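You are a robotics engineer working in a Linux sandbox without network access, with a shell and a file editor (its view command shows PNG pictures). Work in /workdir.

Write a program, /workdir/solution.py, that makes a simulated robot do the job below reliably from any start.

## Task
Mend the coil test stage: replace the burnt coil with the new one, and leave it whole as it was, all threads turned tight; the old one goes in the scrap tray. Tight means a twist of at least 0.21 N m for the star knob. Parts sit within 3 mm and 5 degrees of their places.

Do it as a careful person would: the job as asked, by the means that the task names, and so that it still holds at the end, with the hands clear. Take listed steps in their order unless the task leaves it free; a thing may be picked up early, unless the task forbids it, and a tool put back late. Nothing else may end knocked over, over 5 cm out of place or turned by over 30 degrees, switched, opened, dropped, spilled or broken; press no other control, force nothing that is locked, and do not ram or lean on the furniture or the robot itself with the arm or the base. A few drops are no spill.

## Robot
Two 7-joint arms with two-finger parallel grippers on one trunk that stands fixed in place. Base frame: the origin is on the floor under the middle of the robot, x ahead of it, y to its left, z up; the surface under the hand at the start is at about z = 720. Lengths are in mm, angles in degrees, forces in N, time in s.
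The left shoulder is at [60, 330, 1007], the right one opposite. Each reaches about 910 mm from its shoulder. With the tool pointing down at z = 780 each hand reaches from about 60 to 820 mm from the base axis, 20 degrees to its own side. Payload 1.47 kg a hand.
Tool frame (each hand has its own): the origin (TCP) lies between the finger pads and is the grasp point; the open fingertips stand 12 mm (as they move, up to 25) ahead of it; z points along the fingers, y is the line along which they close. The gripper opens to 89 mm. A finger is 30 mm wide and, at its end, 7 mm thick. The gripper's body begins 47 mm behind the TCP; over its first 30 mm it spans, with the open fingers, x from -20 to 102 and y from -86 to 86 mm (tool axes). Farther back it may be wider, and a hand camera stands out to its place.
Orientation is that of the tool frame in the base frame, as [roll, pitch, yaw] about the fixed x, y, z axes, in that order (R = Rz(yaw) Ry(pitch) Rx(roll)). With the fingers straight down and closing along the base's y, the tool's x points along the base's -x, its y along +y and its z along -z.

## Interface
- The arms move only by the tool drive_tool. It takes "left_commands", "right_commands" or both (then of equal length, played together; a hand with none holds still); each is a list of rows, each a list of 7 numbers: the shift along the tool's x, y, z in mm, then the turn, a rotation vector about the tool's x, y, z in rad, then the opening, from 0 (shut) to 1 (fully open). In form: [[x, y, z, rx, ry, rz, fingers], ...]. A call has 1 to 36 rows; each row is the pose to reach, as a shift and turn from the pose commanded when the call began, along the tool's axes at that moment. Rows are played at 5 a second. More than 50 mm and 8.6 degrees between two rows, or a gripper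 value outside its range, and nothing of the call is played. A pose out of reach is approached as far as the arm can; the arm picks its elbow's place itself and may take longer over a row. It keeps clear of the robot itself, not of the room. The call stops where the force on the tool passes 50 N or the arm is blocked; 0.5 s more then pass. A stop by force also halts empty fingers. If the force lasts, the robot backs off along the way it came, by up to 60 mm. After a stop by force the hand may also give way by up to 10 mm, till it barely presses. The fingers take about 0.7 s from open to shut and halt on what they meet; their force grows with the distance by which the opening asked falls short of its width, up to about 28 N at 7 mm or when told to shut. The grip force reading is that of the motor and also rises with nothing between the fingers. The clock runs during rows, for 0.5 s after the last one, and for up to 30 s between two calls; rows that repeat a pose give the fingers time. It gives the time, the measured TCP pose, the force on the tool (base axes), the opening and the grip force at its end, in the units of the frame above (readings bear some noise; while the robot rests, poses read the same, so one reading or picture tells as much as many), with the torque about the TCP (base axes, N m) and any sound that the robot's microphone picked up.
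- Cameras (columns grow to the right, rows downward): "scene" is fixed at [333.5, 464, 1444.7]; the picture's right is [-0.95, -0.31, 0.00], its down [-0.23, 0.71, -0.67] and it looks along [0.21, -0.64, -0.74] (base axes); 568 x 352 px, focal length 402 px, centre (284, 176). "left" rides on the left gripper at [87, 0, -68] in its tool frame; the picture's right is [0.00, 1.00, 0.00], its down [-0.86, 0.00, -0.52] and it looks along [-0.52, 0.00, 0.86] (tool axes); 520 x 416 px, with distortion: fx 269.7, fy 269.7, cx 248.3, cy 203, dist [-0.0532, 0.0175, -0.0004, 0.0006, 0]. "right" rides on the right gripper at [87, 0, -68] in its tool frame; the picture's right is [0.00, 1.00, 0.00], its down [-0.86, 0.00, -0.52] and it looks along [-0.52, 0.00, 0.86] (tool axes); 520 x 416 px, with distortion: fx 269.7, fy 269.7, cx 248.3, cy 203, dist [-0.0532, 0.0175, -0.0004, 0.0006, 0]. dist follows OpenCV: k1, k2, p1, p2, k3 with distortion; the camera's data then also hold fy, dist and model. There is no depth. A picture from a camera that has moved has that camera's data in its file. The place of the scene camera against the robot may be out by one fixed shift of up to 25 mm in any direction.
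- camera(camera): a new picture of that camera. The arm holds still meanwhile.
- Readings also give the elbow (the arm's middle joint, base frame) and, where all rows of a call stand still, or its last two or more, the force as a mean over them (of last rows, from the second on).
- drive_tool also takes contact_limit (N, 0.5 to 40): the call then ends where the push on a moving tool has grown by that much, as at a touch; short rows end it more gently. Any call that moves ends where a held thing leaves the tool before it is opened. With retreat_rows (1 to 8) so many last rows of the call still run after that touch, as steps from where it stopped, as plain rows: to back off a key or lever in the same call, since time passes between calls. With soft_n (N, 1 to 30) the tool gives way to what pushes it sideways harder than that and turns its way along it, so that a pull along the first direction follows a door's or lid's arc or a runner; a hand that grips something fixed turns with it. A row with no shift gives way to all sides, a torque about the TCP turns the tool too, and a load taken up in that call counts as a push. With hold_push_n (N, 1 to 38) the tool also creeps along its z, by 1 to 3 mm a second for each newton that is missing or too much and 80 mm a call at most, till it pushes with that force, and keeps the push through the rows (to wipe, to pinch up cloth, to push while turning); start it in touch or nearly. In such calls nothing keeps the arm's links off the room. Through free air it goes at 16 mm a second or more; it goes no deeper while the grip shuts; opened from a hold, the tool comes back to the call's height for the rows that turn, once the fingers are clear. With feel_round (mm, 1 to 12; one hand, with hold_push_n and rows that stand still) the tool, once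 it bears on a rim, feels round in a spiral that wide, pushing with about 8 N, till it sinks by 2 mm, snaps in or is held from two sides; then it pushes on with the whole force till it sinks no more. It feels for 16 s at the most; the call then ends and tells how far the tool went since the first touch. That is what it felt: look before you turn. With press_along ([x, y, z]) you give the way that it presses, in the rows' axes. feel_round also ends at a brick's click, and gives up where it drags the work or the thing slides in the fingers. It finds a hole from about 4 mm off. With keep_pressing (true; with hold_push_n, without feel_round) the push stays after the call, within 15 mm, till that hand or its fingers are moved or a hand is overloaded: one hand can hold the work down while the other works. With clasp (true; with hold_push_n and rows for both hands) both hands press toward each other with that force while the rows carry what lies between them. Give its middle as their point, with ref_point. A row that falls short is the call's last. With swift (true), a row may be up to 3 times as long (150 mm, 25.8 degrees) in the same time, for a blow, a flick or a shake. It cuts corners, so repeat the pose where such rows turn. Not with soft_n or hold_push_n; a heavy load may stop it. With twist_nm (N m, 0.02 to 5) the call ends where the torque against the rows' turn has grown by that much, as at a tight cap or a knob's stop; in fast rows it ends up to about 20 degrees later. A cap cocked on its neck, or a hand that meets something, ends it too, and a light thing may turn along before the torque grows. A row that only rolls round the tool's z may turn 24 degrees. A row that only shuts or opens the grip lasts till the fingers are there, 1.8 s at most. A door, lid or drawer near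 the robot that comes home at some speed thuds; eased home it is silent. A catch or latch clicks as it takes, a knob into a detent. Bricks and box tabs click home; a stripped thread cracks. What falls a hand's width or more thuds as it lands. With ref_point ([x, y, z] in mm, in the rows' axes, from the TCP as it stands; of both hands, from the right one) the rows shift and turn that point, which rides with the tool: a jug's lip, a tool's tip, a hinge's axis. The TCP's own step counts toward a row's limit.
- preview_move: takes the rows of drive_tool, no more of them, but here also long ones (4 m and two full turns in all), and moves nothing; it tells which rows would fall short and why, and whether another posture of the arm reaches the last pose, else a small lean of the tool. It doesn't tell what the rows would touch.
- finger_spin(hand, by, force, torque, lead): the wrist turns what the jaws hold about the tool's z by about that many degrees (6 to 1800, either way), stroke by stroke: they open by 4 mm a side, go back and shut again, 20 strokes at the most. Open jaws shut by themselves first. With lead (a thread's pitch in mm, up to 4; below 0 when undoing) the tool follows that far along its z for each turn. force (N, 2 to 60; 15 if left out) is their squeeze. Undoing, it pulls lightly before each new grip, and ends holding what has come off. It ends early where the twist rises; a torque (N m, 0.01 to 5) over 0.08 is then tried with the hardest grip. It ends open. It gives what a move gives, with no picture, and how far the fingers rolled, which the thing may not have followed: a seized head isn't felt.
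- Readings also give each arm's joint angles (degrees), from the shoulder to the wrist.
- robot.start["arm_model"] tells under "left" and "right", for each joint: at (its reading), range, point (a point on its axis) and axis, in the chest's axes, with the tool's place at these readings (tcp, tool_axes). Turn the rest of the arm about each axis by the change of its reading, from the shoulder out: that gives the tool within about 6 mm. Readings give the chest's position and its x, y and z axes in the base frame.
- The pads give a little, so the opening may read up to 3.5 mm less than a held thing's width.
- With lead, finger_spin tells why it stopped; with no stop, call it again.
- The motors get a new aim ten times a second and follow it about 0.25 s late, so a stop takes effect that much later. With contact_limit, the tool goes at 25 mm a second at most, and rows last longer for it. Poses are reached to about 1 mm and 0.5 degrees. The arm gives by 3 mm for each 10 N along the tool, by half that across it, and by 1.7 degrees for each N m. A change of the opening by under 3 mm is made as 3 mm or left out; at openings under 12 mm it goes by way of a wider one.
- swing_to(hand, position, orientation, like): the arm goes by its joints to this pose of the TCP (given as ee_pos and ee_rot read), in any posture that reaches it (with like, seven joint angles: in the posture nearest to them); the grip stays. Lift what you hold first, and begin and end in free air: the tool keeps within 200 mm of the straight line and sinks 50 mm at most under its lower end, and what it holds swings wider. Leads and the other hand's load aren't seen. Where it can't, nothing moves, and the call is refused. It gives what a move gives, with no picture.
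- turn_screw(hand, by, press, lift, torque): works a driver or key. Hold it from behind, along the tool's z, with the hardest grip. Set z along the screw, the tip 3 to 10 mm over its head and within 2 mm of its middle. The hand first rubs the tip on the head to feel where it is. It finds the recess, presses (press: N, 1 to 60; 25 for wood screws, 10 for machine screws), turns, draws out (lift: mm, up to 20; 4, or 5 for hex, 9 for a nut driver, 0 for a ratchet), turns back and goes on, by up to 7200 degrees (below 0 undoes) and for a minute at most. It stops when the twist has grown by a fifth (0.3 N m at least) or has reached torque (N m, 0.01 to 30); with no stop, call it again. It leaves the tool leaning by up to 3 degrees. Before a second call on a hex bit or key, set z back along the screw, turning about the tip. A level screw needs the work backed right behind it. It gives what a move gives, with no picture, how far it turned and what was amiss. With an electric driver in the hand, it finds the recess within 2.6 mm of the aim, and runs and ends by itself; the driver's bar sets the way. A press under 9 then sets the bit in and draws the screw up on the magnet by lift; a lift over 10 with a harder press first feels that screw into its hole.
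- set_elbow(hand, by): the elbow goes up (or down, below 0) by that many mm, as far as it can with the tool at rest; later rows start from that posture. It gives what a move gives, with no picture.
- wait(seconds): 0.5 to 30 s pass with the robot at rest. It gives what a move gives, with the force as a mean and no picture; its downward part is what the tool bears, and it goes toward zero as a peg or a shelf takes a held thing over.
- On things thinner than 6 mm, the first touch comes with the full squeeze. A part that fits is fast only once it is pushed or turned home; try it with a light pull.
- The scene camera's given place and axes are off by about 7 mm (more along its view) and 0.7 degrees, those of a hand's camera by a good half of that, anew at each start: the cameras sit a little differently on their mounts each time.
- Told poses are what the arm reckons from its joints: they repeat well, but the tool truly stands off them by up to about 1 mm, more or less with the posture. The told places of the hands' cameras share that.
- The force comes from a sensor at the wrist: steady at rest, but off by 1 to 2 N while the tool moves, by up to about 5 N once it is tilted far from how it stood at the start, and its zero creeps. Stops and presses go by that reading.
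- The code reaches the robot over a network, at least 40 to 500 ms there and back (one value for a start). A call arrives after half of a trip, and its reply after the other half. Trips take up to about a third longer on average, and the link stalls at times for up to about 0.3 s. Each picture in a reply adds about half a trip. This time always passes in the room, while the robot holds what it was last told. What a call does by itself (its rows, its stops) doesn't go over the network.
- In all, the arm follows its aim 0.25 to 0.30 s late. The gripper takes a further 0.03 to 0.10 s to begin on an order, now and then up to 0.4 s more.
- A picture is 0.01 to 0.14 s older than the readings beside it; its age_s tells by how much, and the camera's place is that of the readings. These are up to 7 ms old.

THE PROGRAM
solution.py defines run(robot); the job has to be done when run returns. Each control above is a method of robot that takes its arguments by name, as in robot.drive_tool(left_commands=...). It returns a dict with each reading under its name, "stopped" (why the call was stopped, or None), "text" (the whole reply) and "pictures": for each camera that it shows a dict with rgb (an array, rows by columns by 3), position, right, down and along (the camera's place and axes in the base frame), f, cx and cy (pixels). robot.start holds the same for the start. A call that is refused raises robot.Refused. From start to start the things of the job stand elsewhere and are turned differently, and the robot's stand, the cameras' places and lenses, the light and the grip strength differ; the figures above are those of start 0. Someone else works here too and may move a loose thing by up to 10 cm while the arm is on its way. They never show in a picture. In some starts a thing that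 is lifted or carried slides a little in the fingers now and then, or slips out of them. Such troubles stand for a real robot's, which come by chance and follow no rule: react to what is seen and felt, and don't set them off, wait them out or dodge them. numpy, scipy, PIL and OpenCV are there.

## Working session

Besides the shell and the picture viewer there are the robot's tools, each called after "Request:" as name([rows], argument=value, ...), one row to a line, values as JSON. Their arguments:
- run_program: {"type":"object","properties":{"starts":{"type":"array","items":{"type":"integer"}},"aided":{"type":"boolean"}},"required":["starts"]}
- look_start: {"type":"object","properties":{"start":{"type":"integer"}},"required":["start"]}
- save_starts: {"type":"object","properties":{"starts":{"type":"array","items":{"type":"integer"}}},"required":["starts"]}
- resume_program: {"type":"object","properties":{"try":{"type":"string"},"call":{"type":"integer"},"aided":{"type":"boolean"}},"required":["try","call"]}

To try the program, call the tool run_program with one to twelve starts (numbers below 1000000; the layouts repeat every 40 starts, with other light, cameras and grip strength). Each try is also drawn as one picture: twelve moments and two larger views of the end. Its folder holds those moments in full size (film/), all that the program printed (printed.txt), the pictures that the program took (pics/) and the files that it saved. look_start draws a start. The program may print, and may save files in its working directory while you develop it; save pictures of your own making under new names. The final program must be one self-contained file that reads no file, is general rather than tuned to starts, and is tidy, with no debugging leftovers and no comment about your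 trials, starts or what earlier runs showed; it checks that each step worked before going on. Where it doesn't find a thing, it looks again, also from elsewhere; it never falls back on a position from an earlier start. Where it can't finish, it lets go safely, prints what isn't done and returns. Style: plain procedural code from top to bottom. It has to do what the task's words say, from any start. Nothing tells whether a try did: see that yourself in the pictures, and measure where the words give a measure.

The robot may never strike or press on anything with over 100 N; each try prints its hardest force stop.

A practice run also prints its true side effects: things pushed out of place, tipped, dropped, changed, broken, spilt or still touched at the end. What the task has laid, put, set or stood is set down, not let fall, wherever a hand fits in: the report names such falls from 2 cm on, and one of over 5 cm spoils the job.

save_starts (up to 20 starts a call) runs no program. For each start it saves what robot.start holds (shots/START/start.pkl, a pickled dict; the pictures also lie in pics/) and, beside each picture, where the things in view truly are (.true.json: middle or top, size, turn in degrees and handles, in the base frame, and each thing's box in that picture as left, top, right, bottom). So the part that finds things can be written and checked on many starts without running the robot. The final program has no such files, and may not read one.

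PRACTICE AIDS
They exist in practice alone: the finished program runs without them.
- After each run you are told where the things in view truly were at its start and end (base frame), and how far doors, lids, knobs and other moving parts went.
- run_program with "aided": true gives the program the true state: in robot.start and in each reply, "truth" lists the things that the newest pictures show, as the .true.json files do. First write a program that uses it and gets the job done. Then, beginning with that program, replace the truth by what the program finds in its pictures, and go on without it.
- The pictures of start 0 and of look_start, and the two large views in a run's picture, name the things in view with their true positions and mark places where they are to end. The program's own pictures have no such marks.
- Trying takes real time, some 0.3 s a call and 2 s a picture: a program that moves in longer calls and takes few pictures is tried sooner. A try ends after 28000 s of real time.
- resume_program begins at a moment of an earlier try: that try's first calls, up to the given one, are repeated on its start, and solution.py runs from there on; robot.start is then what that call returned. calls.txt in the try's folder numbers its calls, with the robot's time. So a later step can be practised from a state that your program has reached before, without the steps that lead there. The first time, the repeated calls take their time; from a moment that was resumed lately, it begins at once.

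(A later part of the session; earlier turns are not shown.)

```bash
cd /workdir; ls; ls dev; cat dev/base.py; echo ------; cat dev/e7.py; cat dev/grid.py
```

```text
dev
pics
runs
shots
solution.py
start0
a.png
b.png
base.py
e1.py
e2.py
e3.py
e4.py
e5.py
e6.py
e7.py
grid.py
mont.py
scene0.png
scene1.png
scene2.png
scene3.png
scene4.png
tab.py
util.py
import numpy as np, cv2, pickle, time
from scipy.spatial.transform import Rotation as Rot

S = {'grip': {'left': 1.0, 'right': 1.0}, 'yaw': {'left': 0.0, 'right': 0.0}}
SIDE = {'right': 1, 'left': -1}
UP = np.array([0, 0, 1.0])

def axes(yaw=0.0, lean=0.0):
    return Rot.from_euler('ZXY', [180+yaw, 180, -lean], degrees=True).as_matrix()

def pose(hand):
    r = S['last']
    return np.array(r[hand+'_ee_pos'], float), Rot.from_euler('xyz', r[hand+'_ee_rot'], degrees=True).as_matrix()

def yaw_lean(hand):
    R = pose(hand)[1]
    yaw = np.degrees(np.arctan2(-R[0, 1], R[1, 1]))
    yaw = S['yaw'][hand] + (yaw - S['yaw'][hand] + 180) % 360 - 180
    return yaw, -np.degrees(np.arcsin(R[2, 0]))

def call(name, **kw):
    r = getattr(S['robot'], name)(**kw)
    if 'left_ee_pos' in r: S['last'] = r
    for k in r:
        if 'out of reach' in k or 'sound' in k or 'heard' in k: print('!!!', k, r[k])
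    return r

def row(base, p, R, grip):
    return [*map(float, base[1].T @ (p-base[0])), *map(float, Rot.from_matrix(base[1].T @ R).as_rotvec()), float(grip)]

def drive(hand, rows, **kw):
    S['grip'][hand] = rows[-1][6]
    return call('drive_tool', **{hand+'_commands': [[float(v) for v in x] for x in rows]}, **kw)

def move(hand, p=None, yaw=None, lean=None, gap=None, step=40., hold=0, **kw):
    while True:
        base = pose(hand); y0, l0 = yaw_lean(hand)
        p = base[0] if p is None else np.asarray(p, float)
        yaw = y0 if yaw is None else yaw
        lean = l0 if lean is None else lean
        g = S['grip'][hand] if gap is None else gap/89.
        n = max(1, int(np.ceil(max(np.linalg.norm(p-base[0])/step, np.hypot(yaw-y0, lean-l0)/7.5))))
        ks = [k/n for k in range(1, n+1)] + [1.0]*hold
        part = ks[:36]
        r = drive(hand, [row(base, base[0]+(p-base[0])*k, axes(y0+(yaw-y0)*k, l0+(lean-l0)*k), g) for k in part], **kw)
        S['yaw'][hand] = y0+(yaw-y0)*part[-1]
        if r['stopped'] or len(ks) <= 36: return r

def fingers(hand, gap, n=1):
    return drive(hand, [[0, 0, 0, 0, 0, 0, gap/89.]]*n)

def home(hand, p, yaw, lean):
    s = SIDE[hand]
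    a = np.degrees(np.arctan2(s*p[1]+330, p[0]-60))
    r = call('swing_to', hand=hand, position=[float(v) for v in p], orientation=[float(v) for v in Rot.from_matrix(axes(yaw, lean)).as_euler('xyz', degrees=True)],
             like=[float(a), 10., 0., 100., 0., 70., float(-180+a-s*yaw)])
    S['yaw'][hand] = yaw
    return r

def show(tag, hand, J=False):
    r = S['last']
    print(tag, 't=%.1f'%r['time_s'], r[hand+'_ee_pos'], 'y/l %.1f %.1f'%yaw_lean(hand), 'F', r[hand+'_contact_force'], 'T', r[hand+'_wrist_torque'], 'gap', r[hand+'_finger_gap'], [round(j) for j in r[hand+'_joint angles']] if J else '', (r['stopped'] or '')[:90])

def snap(cam, name):
    r = S['robot'].camera(camera=cam)
    pic = r['pictures'][cam]; S['tr'] = r.get('truth')
    pickle.dump({'pic': pic, 'truth': r.get('truth'), 'state': {k: v for k, v in S['last'].items() if k != 'pictures'}}, open(name+'.pkl', 'wb'))
    return pic

def tr(names=('star knob','coil clamp','burnt coil','new coil'), cam='scene'):
    r=S['robot'].camera(camera=cam)
    print('    truth', [(t['name'],t['centre'],t['yaw'],t['tilt']) for t in r.get('truth') or [] if t['name'] in names])

def extra(r):
    return {k:v for k,v in r.items() if not k.startswith(('left_','right_','chest')) and k not in('text','truth','pictures','time_s')}

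def shoulder(hand):
    return np.array([60., -330.*SIDE[hand], 1007.])

def spare(hand, p, yaw, lean):
    z = axes(yaw, lean)[:, 2]
    d = shoulder(hand) - (np.asarray(p, float) - 247*z)
    along = d @ z
    return 649 - np.hypot(np.linalg.norm(d - along*z) - 76, along)

def mid_yaw(hand, p):
    d = np.asarray(p[:2], float) - shoulder(hand)[:2]
    return np.degrees(np.arctan2(d[1], d[0])) - 180*SIDE[hand]

def in_reach(hand, p, yaw, lean, margin=18):
    p = np.array(p, float)
    d = (shoulder(hand) - p) * [1, 1, 0]
    while spare(hand, p, yaw, lean) < margin:
        p += 3*d/np.linalg.norm(d)
    return p

def truth(name, r=None):
    for t in (r or S['tr']) or []:
        if t['name'] == name: return t
------
def inhand(h,tag):
    snap(h,tag); t=truth('new coil'); p,R=pose(h)
    print(tag,'t=%.0f'%S['last']['time_s'],'gap',S['last'][h+'_finger_gap'], None if not t else ((R.T@(np.array(t['centre'])-p)).round(1),t['centre'],t['yaw'],t['tilt']), S['last']['stopped'] or '')

def run(robot):
    t0=time.time()
    S['robot']=robot; S['last']=robot.start
    c=np.array(truth('coil clamp',robot.start['truth'])['centre'])
    for h in ('left','right'):
        s=SIDE[h]
        try: home(h,[470,-220*s,1010],-12*s,0)
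        except robot.Refused as e: print('REFUSED',h,e); return
        show('home',h,True)
    for h in ('left','right'):
        snap(h,f'survey_{h}')
    coil=truth('new coil')
    for h in ('left','right'):
        s=SIDE[h]
        if h=='left': move('right',[400,-400,1000])
        m=mid_yaw(h,c)
        for i,(dy,z,l) in enumerate(((85,880,-12),(0,900,-15),(0,850,0),(-85,880,-12))):
            yaw=m+dy*s if dy else -180*s
            move(h,in_reach(h,[c[0],c[1],z],yaw,l),yaw,l,hold=1); snap(h,f'cal_{h}{i}')
        show('cal',h,True)
        if h=='left':
            t=truth('scrap tray') or truth('scrap tray',robot.start['truth'])
            if t:
                p=np.array(t['centre']); yaw=mid_yaw(h,p)
                move(h,[p[0],p[1],880],yaw,-12); snap(h,'tray')
            move(h,[400,400,1000],180,0)
    h='right'
    coil=coil or truth('new coil') or truth('new coil',robot.start['truth'])
    p=np.array(coil['centre']); m=mid_yaw(h,p)
    move(h,in_reach(h,[p[0],p[1],880],m,-12),m,-12); snap(h,'coil0')
    coil=truth('new coil') or coil; q=np.array(coil['centre'])
    if np.linalg.norm(q-p)>2: print('MOVED',p,q)
    p=q; yaw=m+(coil['yaw']+90-m+90)%180-90
    lean=0
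    while spare(h,[p[0],p[1],830],yaw,lean)<18 and lean>-30: lean-=2
    z=axes(yaw,lean)[:,2]; g=p+[0,0,8]-23.4*z
    move(h,g+[0,0,45],yaw,lean,gap=66); snap(h,'coil1')
    q=np.array(truth('new coil')['centre'])
    if np.linalg.norm(q-p)>2: print('MOVED late',p,q); return
    move(h,g,step=15,hold=2); fingers(h,0,2); inhand(h,'h0')
    for k in range(2):
        move(h,g+[0,0,25],step=10); inhand(h,f'h{k}1')
        move(h,g+[0,0,90],step=20); inhand(h,f'h{k}2')
        move(h,in_reach(h,[c[0]-30,c[1]-40,866],-180,lean),-180,lean,step=25); inhand(h,f'h{k}3')
        move(h,g+[0,0,90],yaw,lean,step=25); inhand(h,f'h{k}4')
        if S['last'][h+'_finger_gap']<30: break
        move(h,g+[0,0,12],step=20); move(h,g-[0,0,4],step=2,contact_limit=4)
        fingers(h,66,2); move(h,g,hold=1); fingers(h,0,2)
    fingers(h,66,2); move(h,g+[0,0,90]); snap(h,'end')
    print('real %.0f'%(time.time()-t0))
import sys,pickle,cv2,numpy as np
out=sys.argv[1]; sc=float(sys.argv[2]); nc=int(sys.argv[3])
ims=[]
for f in sys.argv[4:]:
    if f.endswith('.pkl'):
        d=pickle.load(open(f,'rb')); im=np.ascontiguousarray(d['pic']['rgb'][:,:,::-1])
    else: im=cv2.imread(f)
    im=cv2.resize(im,None,fx=sc,fy=sc,interpolation=cv2.INTER_CUBIC if sc>1 else cv2.INTER_AREA)
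    cv2.putText(im,'/'.join(f.split('/')[-3:])[-36:],(5,14),0,0.45,(0,255,255),1)
    ims.append(im)
H=max(i.shape[0] for i in ims);W=max(i.shape[1] for i in ims)
ims=[cv2.copyMakeBorder(i,0,H-i.shape[0],0,W-i.shape[1],0) for i in ims]
while len(ims)%nc: ims.append(ims[0]*0)
cv2.imwrite(out,np.vstack([np.hstack(ims[i:i+nc]) for i in range(0,len(ims),nc)]))
```

```bash
cd /workdir; ls runs; ls runs/011_start41; cat dev/e4.py; cat dev/e6.py; nproc; free -g
```

```text
002_start1
004_start0
005_start0
006_start0
007_start0
008_start0
009_start0
010_start0
011_start41
011_start42
011_start43
011_start44
011_start45
011_start46
011_start47
011_start50
011_start71
011_start73
cal_left0.pkl
cal_left1.pkl
cal_left2.pkl
cal_left3.pkl
cal_right0.pkl
cal_right1.pkl
cal_right2.pkl
cal_right3.pkl
calls.txt
coil0.pkl
coil1.pkl
end.pkl
film
film.png
h0.pkl
h01.pkl
h02.pkl
h03.pkl
h04.pkl
h11.pkl
h12.pkl
h13.pkl
h14.pkl
pics
printed.txt
solution.py
survey_left.pkl
survey_right.pkl
tray.pkl
def undo(h,c):
    mid=-160
    move(h,[c[0],c[1],860],mid-110,0,gap=44)
    z=824
    move(h,[c[0],c[1],z],step=10,hold=2); show('at',h,True)
    n=10; dz=1.25*220/360
    for k in range(14):
        fingers(h,0,2)
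        drive(h,[[0,0,-dz*i/n,0,0,-np.radians(22*i),0] for i in range(1,n+1)]); S['yaw'][h]+=220
        z+=dz
        if k>=6:
            r=drive(h,[[0,0,-2*i,0,0,0,0] for i in range(1,6)],contact_limit=6); show(f'  pull{k}',h)
            if not r['stopped']: break
        drive(h,[[0,0,0,0,0,0,.5]]+[[0,0,0,0,0,np.radians(22*i),0.5] for i in range(1,n+1)]); S['yaw'][h]-=220
        move(h,[c[0],c[1],z],mid-110,0)
    tr(('star knob',))
    move(h,[c[0],c[1],850],step=10)
    move(h,None,-180,0); show('off',h,True)

def put(h,xy,z,gap):
    p,_=pose(h)
    move(h,[xy[0],xy[1],p[2]],step=25)
    move(h,[xy[0],xy[1],z+10],step=25)
    r=move(h,[xy[0],xy[1],z-6],step=1,contact_limit=4); show('touch',h)
    fingers(h,gap,2)
    p,_=pose(h)
    move(h,p+[0,0,40]); 

def run(robot):
    t0=time.time()
    S['robot']=robot; S['last']=robot.start
    h='right'
    home('left',[380,380,1000],180,0); show('l','left',True)
    home('right',[500,-200,950],-180,0); show('r','right',True)
    i=0
    for p,yaw,lean in [([575,-100,880],-180,-31),([575,-100,830],-180,-31),([600,-100,850],-180,0),([615,-140,850],-270,-20),([615,-60,850],-90,-20),([615,-100,850],-30,0)]:
        move(h,p,yaw,lean,hold=2); show('view',h,True); snap(h,f'a{i}'); i+=1
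    undo(h,(562,-100)); snap(h,'held0')
    put(h,(480,-130),750,44); snap(h,'put0')
    move(h,[480,-130,870])
    undo(h,(668,-100)); snap(h,'held1')
    put(h,(480,-60),750,44); snap(h,'put1')
    move(h,[480,-60,870])
    move(h,[615,-100,860],-180,0,gap=32); snap(h,'clamp0')
    move(h,[615,-100,822],step=10,hold=3); show('at',h);  snap(h,'clamp1')
    fingers(h,0,2); show('grip',h); snap(h,'clamp2')
    move(h,[615,-100,850],-180,0,step=3,contact_limit=10); show('lift',h); snap(h,'clamp3'); tr()
    move(h,[615,-130,850],-180,0); snap(h,'clamp4')
    put(h,(440,-200),756,32); snap(h,'put2'); tr()
    move(h,[440,-200,870])
    move(h,[615,-100,850],-180,0,gap=62); snap(h,'coil0')
    move(h,[615,-100,792],step=10,contact_limit=6); show('at',h); snap(h,'coil1')
    fingers(h,0,2); show('grip',h); snap(h,'coil2')
    for a in ((2,0,0),(-4,0,0),(2,0,0),(0,2,0),(0,-4,0),(0,2,0)):
        drive(h,[[*a,0,0,0,0]]*4); show(a,h)
    move(h,[615,-100,870],-180,0,step=4,contact_limit=10); show('lift',h); snap(h,'coil3'); tr()
    move(h,[540,40,870]); put(h,(473,105),780,62); snap(h,'put3'); tr()
    move(h,[473,105,870])
    i=0
    for p,yaw,lean in [([575,-100,880],-180,-31),([575,-100,830],-180,-31),([600,-100,850],-180,0),([615,-140,830],-270,-20),([615,-60,830],-90,0),([615,-100,830],-30,0),([440,-270,790],-180,-31),([478,-278,800],-270,0),([478,-278,790],-180,10),([420,-200,790],-180,-31),([440,-200,780],-270,10),([450,-95,780],-180,-31)]:
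        move(h,p,yaw,lean,gap=89,hold=2); snap(h,f'b{i}'); i+=1
    print('real',time.time()-t0)
def run(robot):
    t0=time.time()
    S['robot']=robot; S['last']=robot.start; S['yaw']['right']=-50; S['grip']['right']=0
    h='right'; c=(562,-100); z=831
    n=10; dz=1.25*220/360; tot=0
    for k in range(8):
        fingers(h,0,2)
        r=drive(h,[[0,0,dz*i/n,0,0,np.radians(22*i),0] for i in range(1,n+1)],twist_nm=0.12); S['yaw'][h]-=220; show(f'st{k}',h)
        z-=dz; tot+=220
        drive(h,[[0,0,0,0,0,0,.5]]+[[0,0,0,0,0,-np.radians(22*i),0.5] for i in range(1,n+1)]); S['yaw'][h]+=220
        move(h,[c[0],c[1],z],-50,0)
    tr(('star knob',))
    for k in range(3):
        fingers(h,0,2)
        r=drive(h,[[0,0,0.02*i,0,0,np.radians(6*i),0] for i in range(1,36)],twist_nm=0.1); S['yaw'][h]=-160; show(f'slow{k}',h); print(extra(r))
        if r['stopped']: break
        drive(h,[[0,0,0,0,0,0,.5]]+[[0,0,0,0,0,-np.radians(21*i),0.5] for i in range(1,n+1)]); S['yaw'][h]=-50
        move(h,[c[0],c[1],824],-50,0)
    tr(('star knob',))
    for k in range(24):
        r=drive(h,[[0,0,0,0,0,np.radians(3),0]]*4); show(f'step{k}',h)
        if k%4==3: tr(('star knob',)); print(extra(r))
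    print('real',time.time()-t0)
2
               total        used        free      shared  buff/cache   available
Mem:               3           0           3           0           0           3
Swap:              0           0           0
```

```bash
cd /workdir; R=runs/011_start41; python3 dev/grid.py dev/a.png 0.9 4 $R/survey_left.pkl $R/survey_right.pkl $R/cal_left{0,1,2,3}.pkl $R/cal_right{0,1,2,3}.pkl $R/tray.pkl $R/coil0.pkl $R/coil1.pkl $R/h0.pkl $R/h02.pkl $R/h03.pkl
```

```text
(no output)
```

View /workdir/dev/a.png

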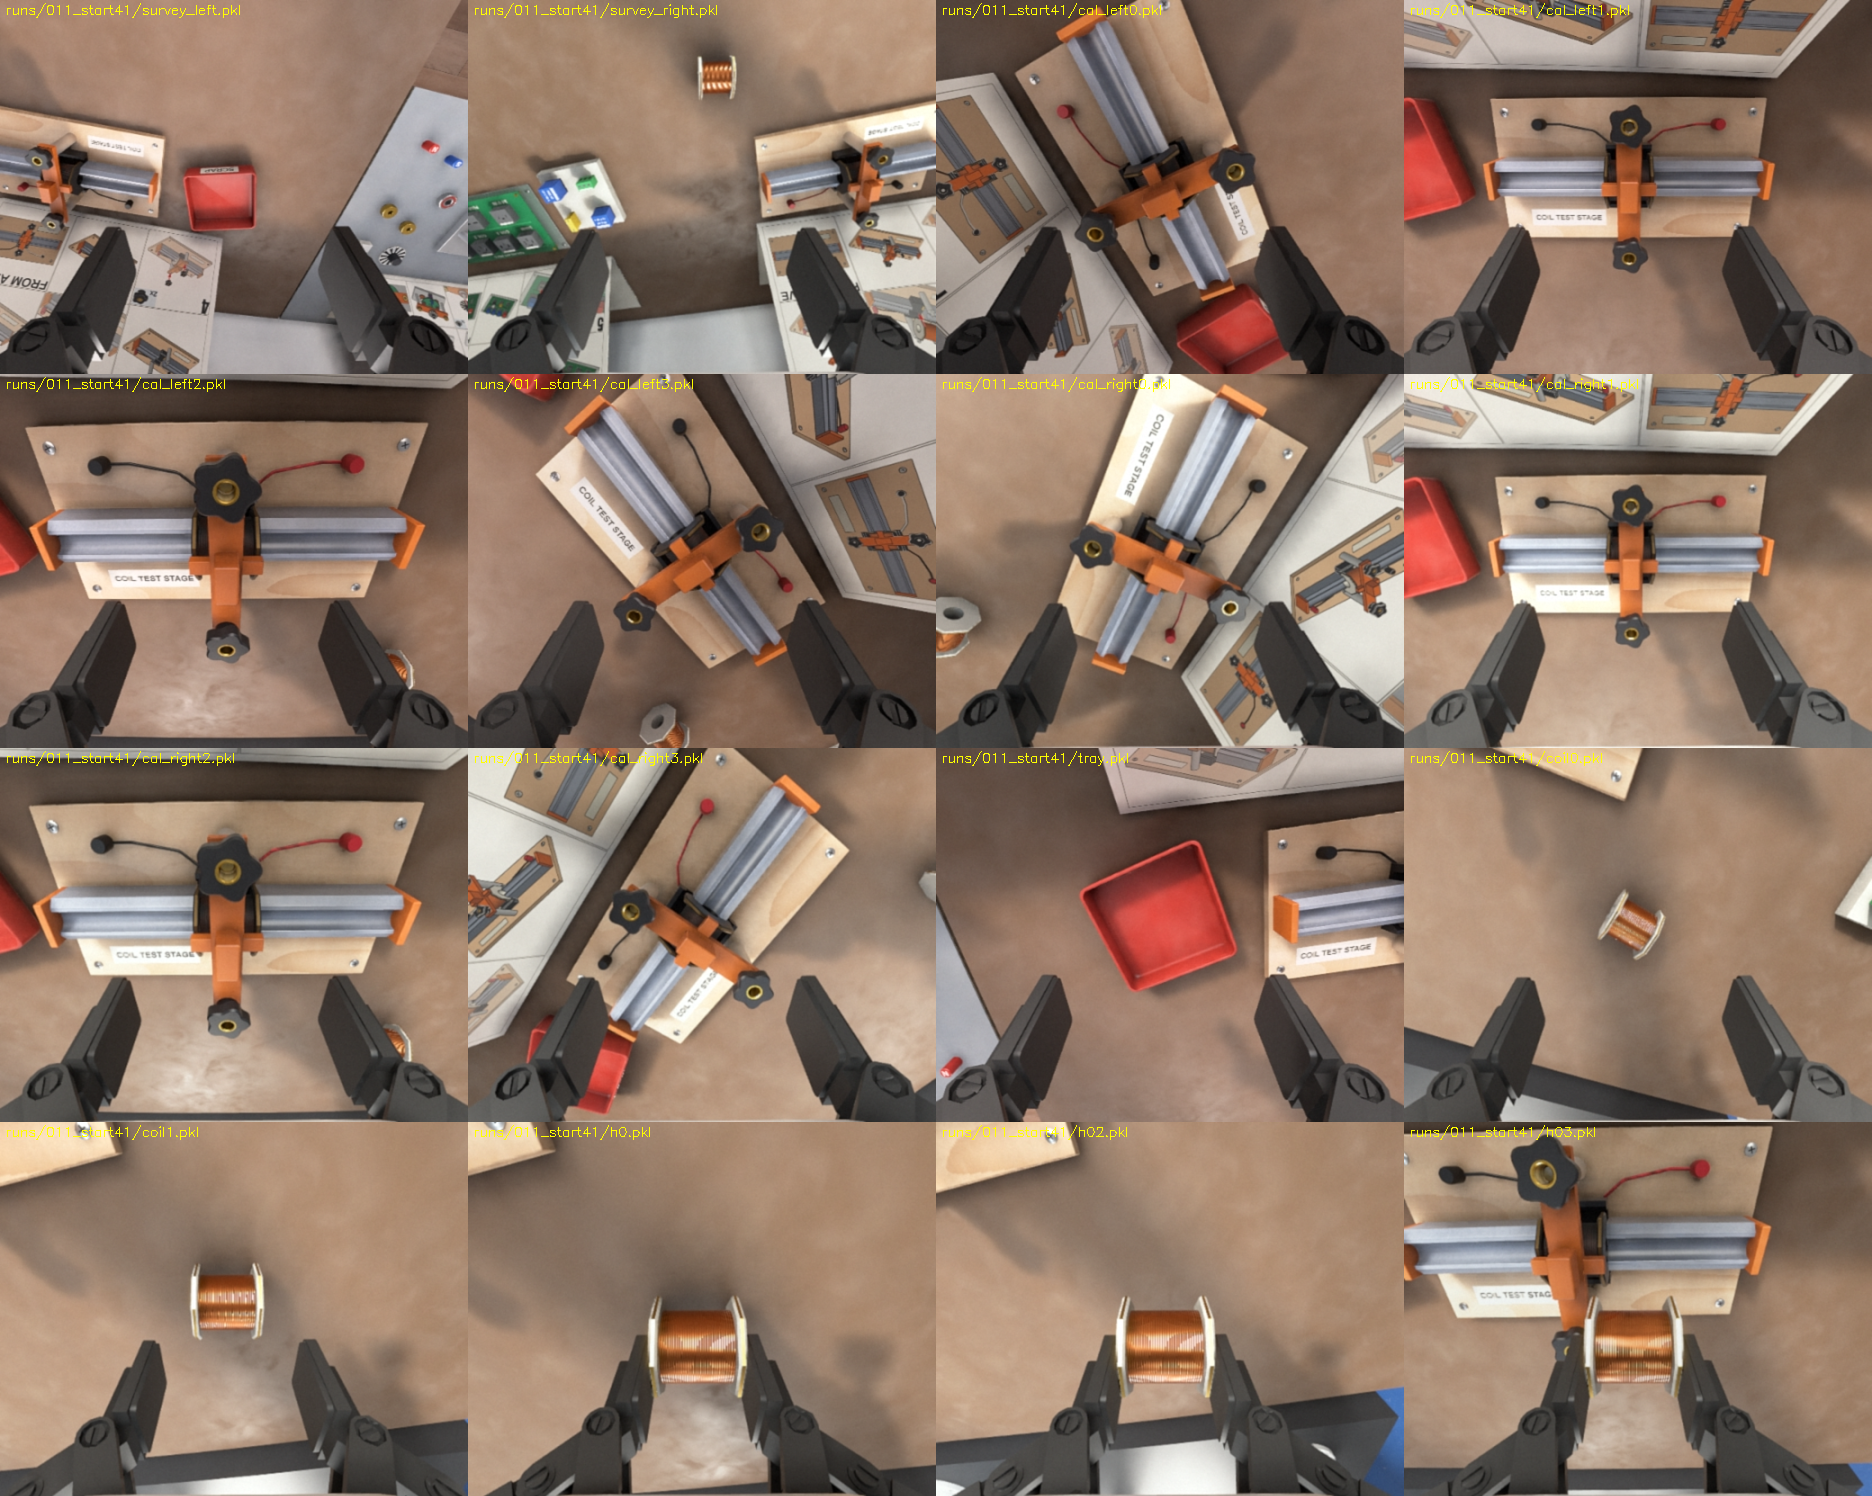

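```bash
cd /workdir; python3 dev/grid.py dev/a.png 0.72 5 $(for s in 42 43 44 45 46; do echo runs/011_start$s/survey_right.pkl; done) $(for s in 42 43 44 45 46; do echo runs/011_start$s/cal_right1.pkl; done) $(for s in 47 50 71 73 41; do echo runs/011_start$s/survey_right.pkl; done) $(for s in 47 50 71 73 41; do echo runs/011_start$s/cal_right1.pkl; done)
```

```text
(no output)
```

View /workdir/dev/a.png

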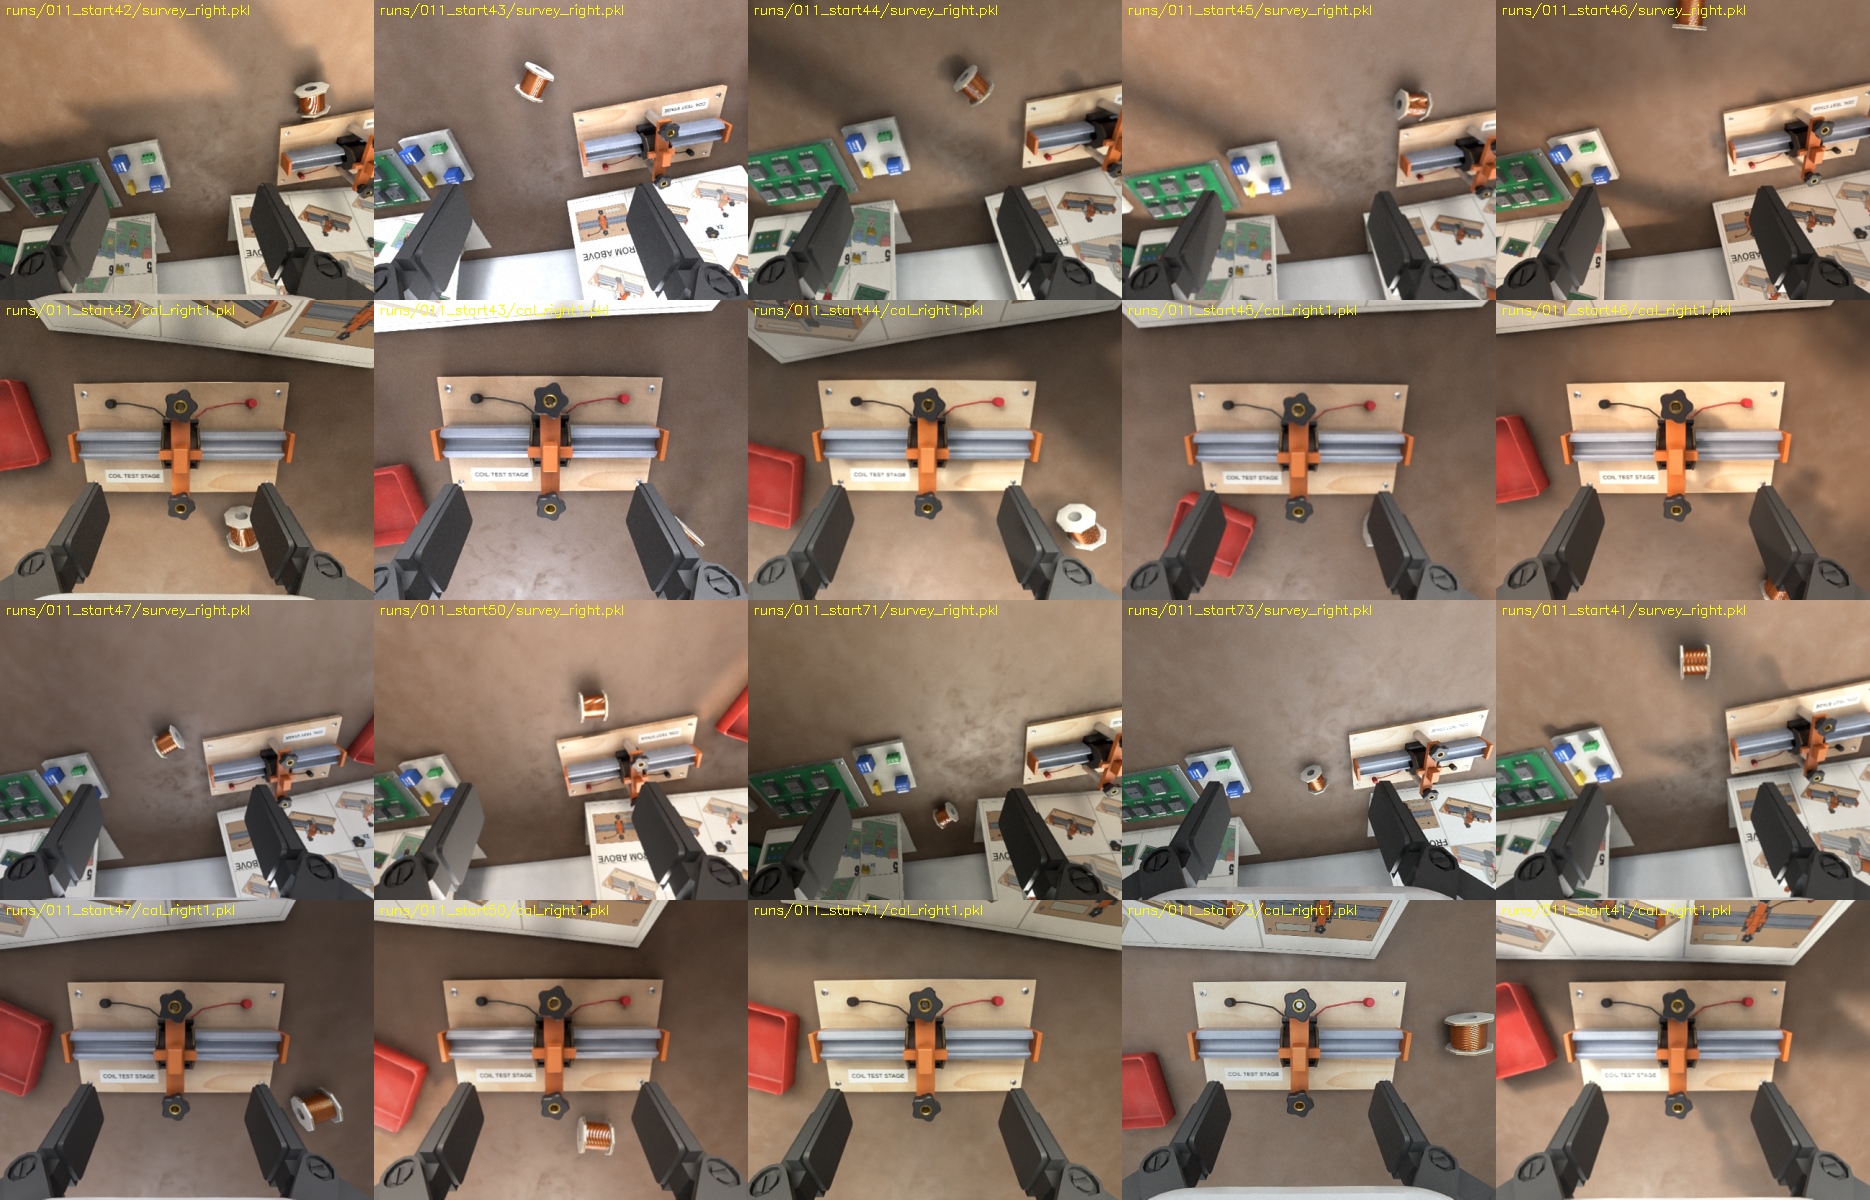

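```bash
cd /workdir; R=runs/007_start0; python3 dev/grid.py dev/a.png 1.8 2 $R/b1.pkl $R/b2.pkl $R/b3.pkl $R/b5.pkl;  python3 dev/grid.py dev/b.png 1.25 3 $R/b{6,7,8,9,10,11}.pkl $R/clamp{0,2,4}.pkl
```

```text
(no output)
```

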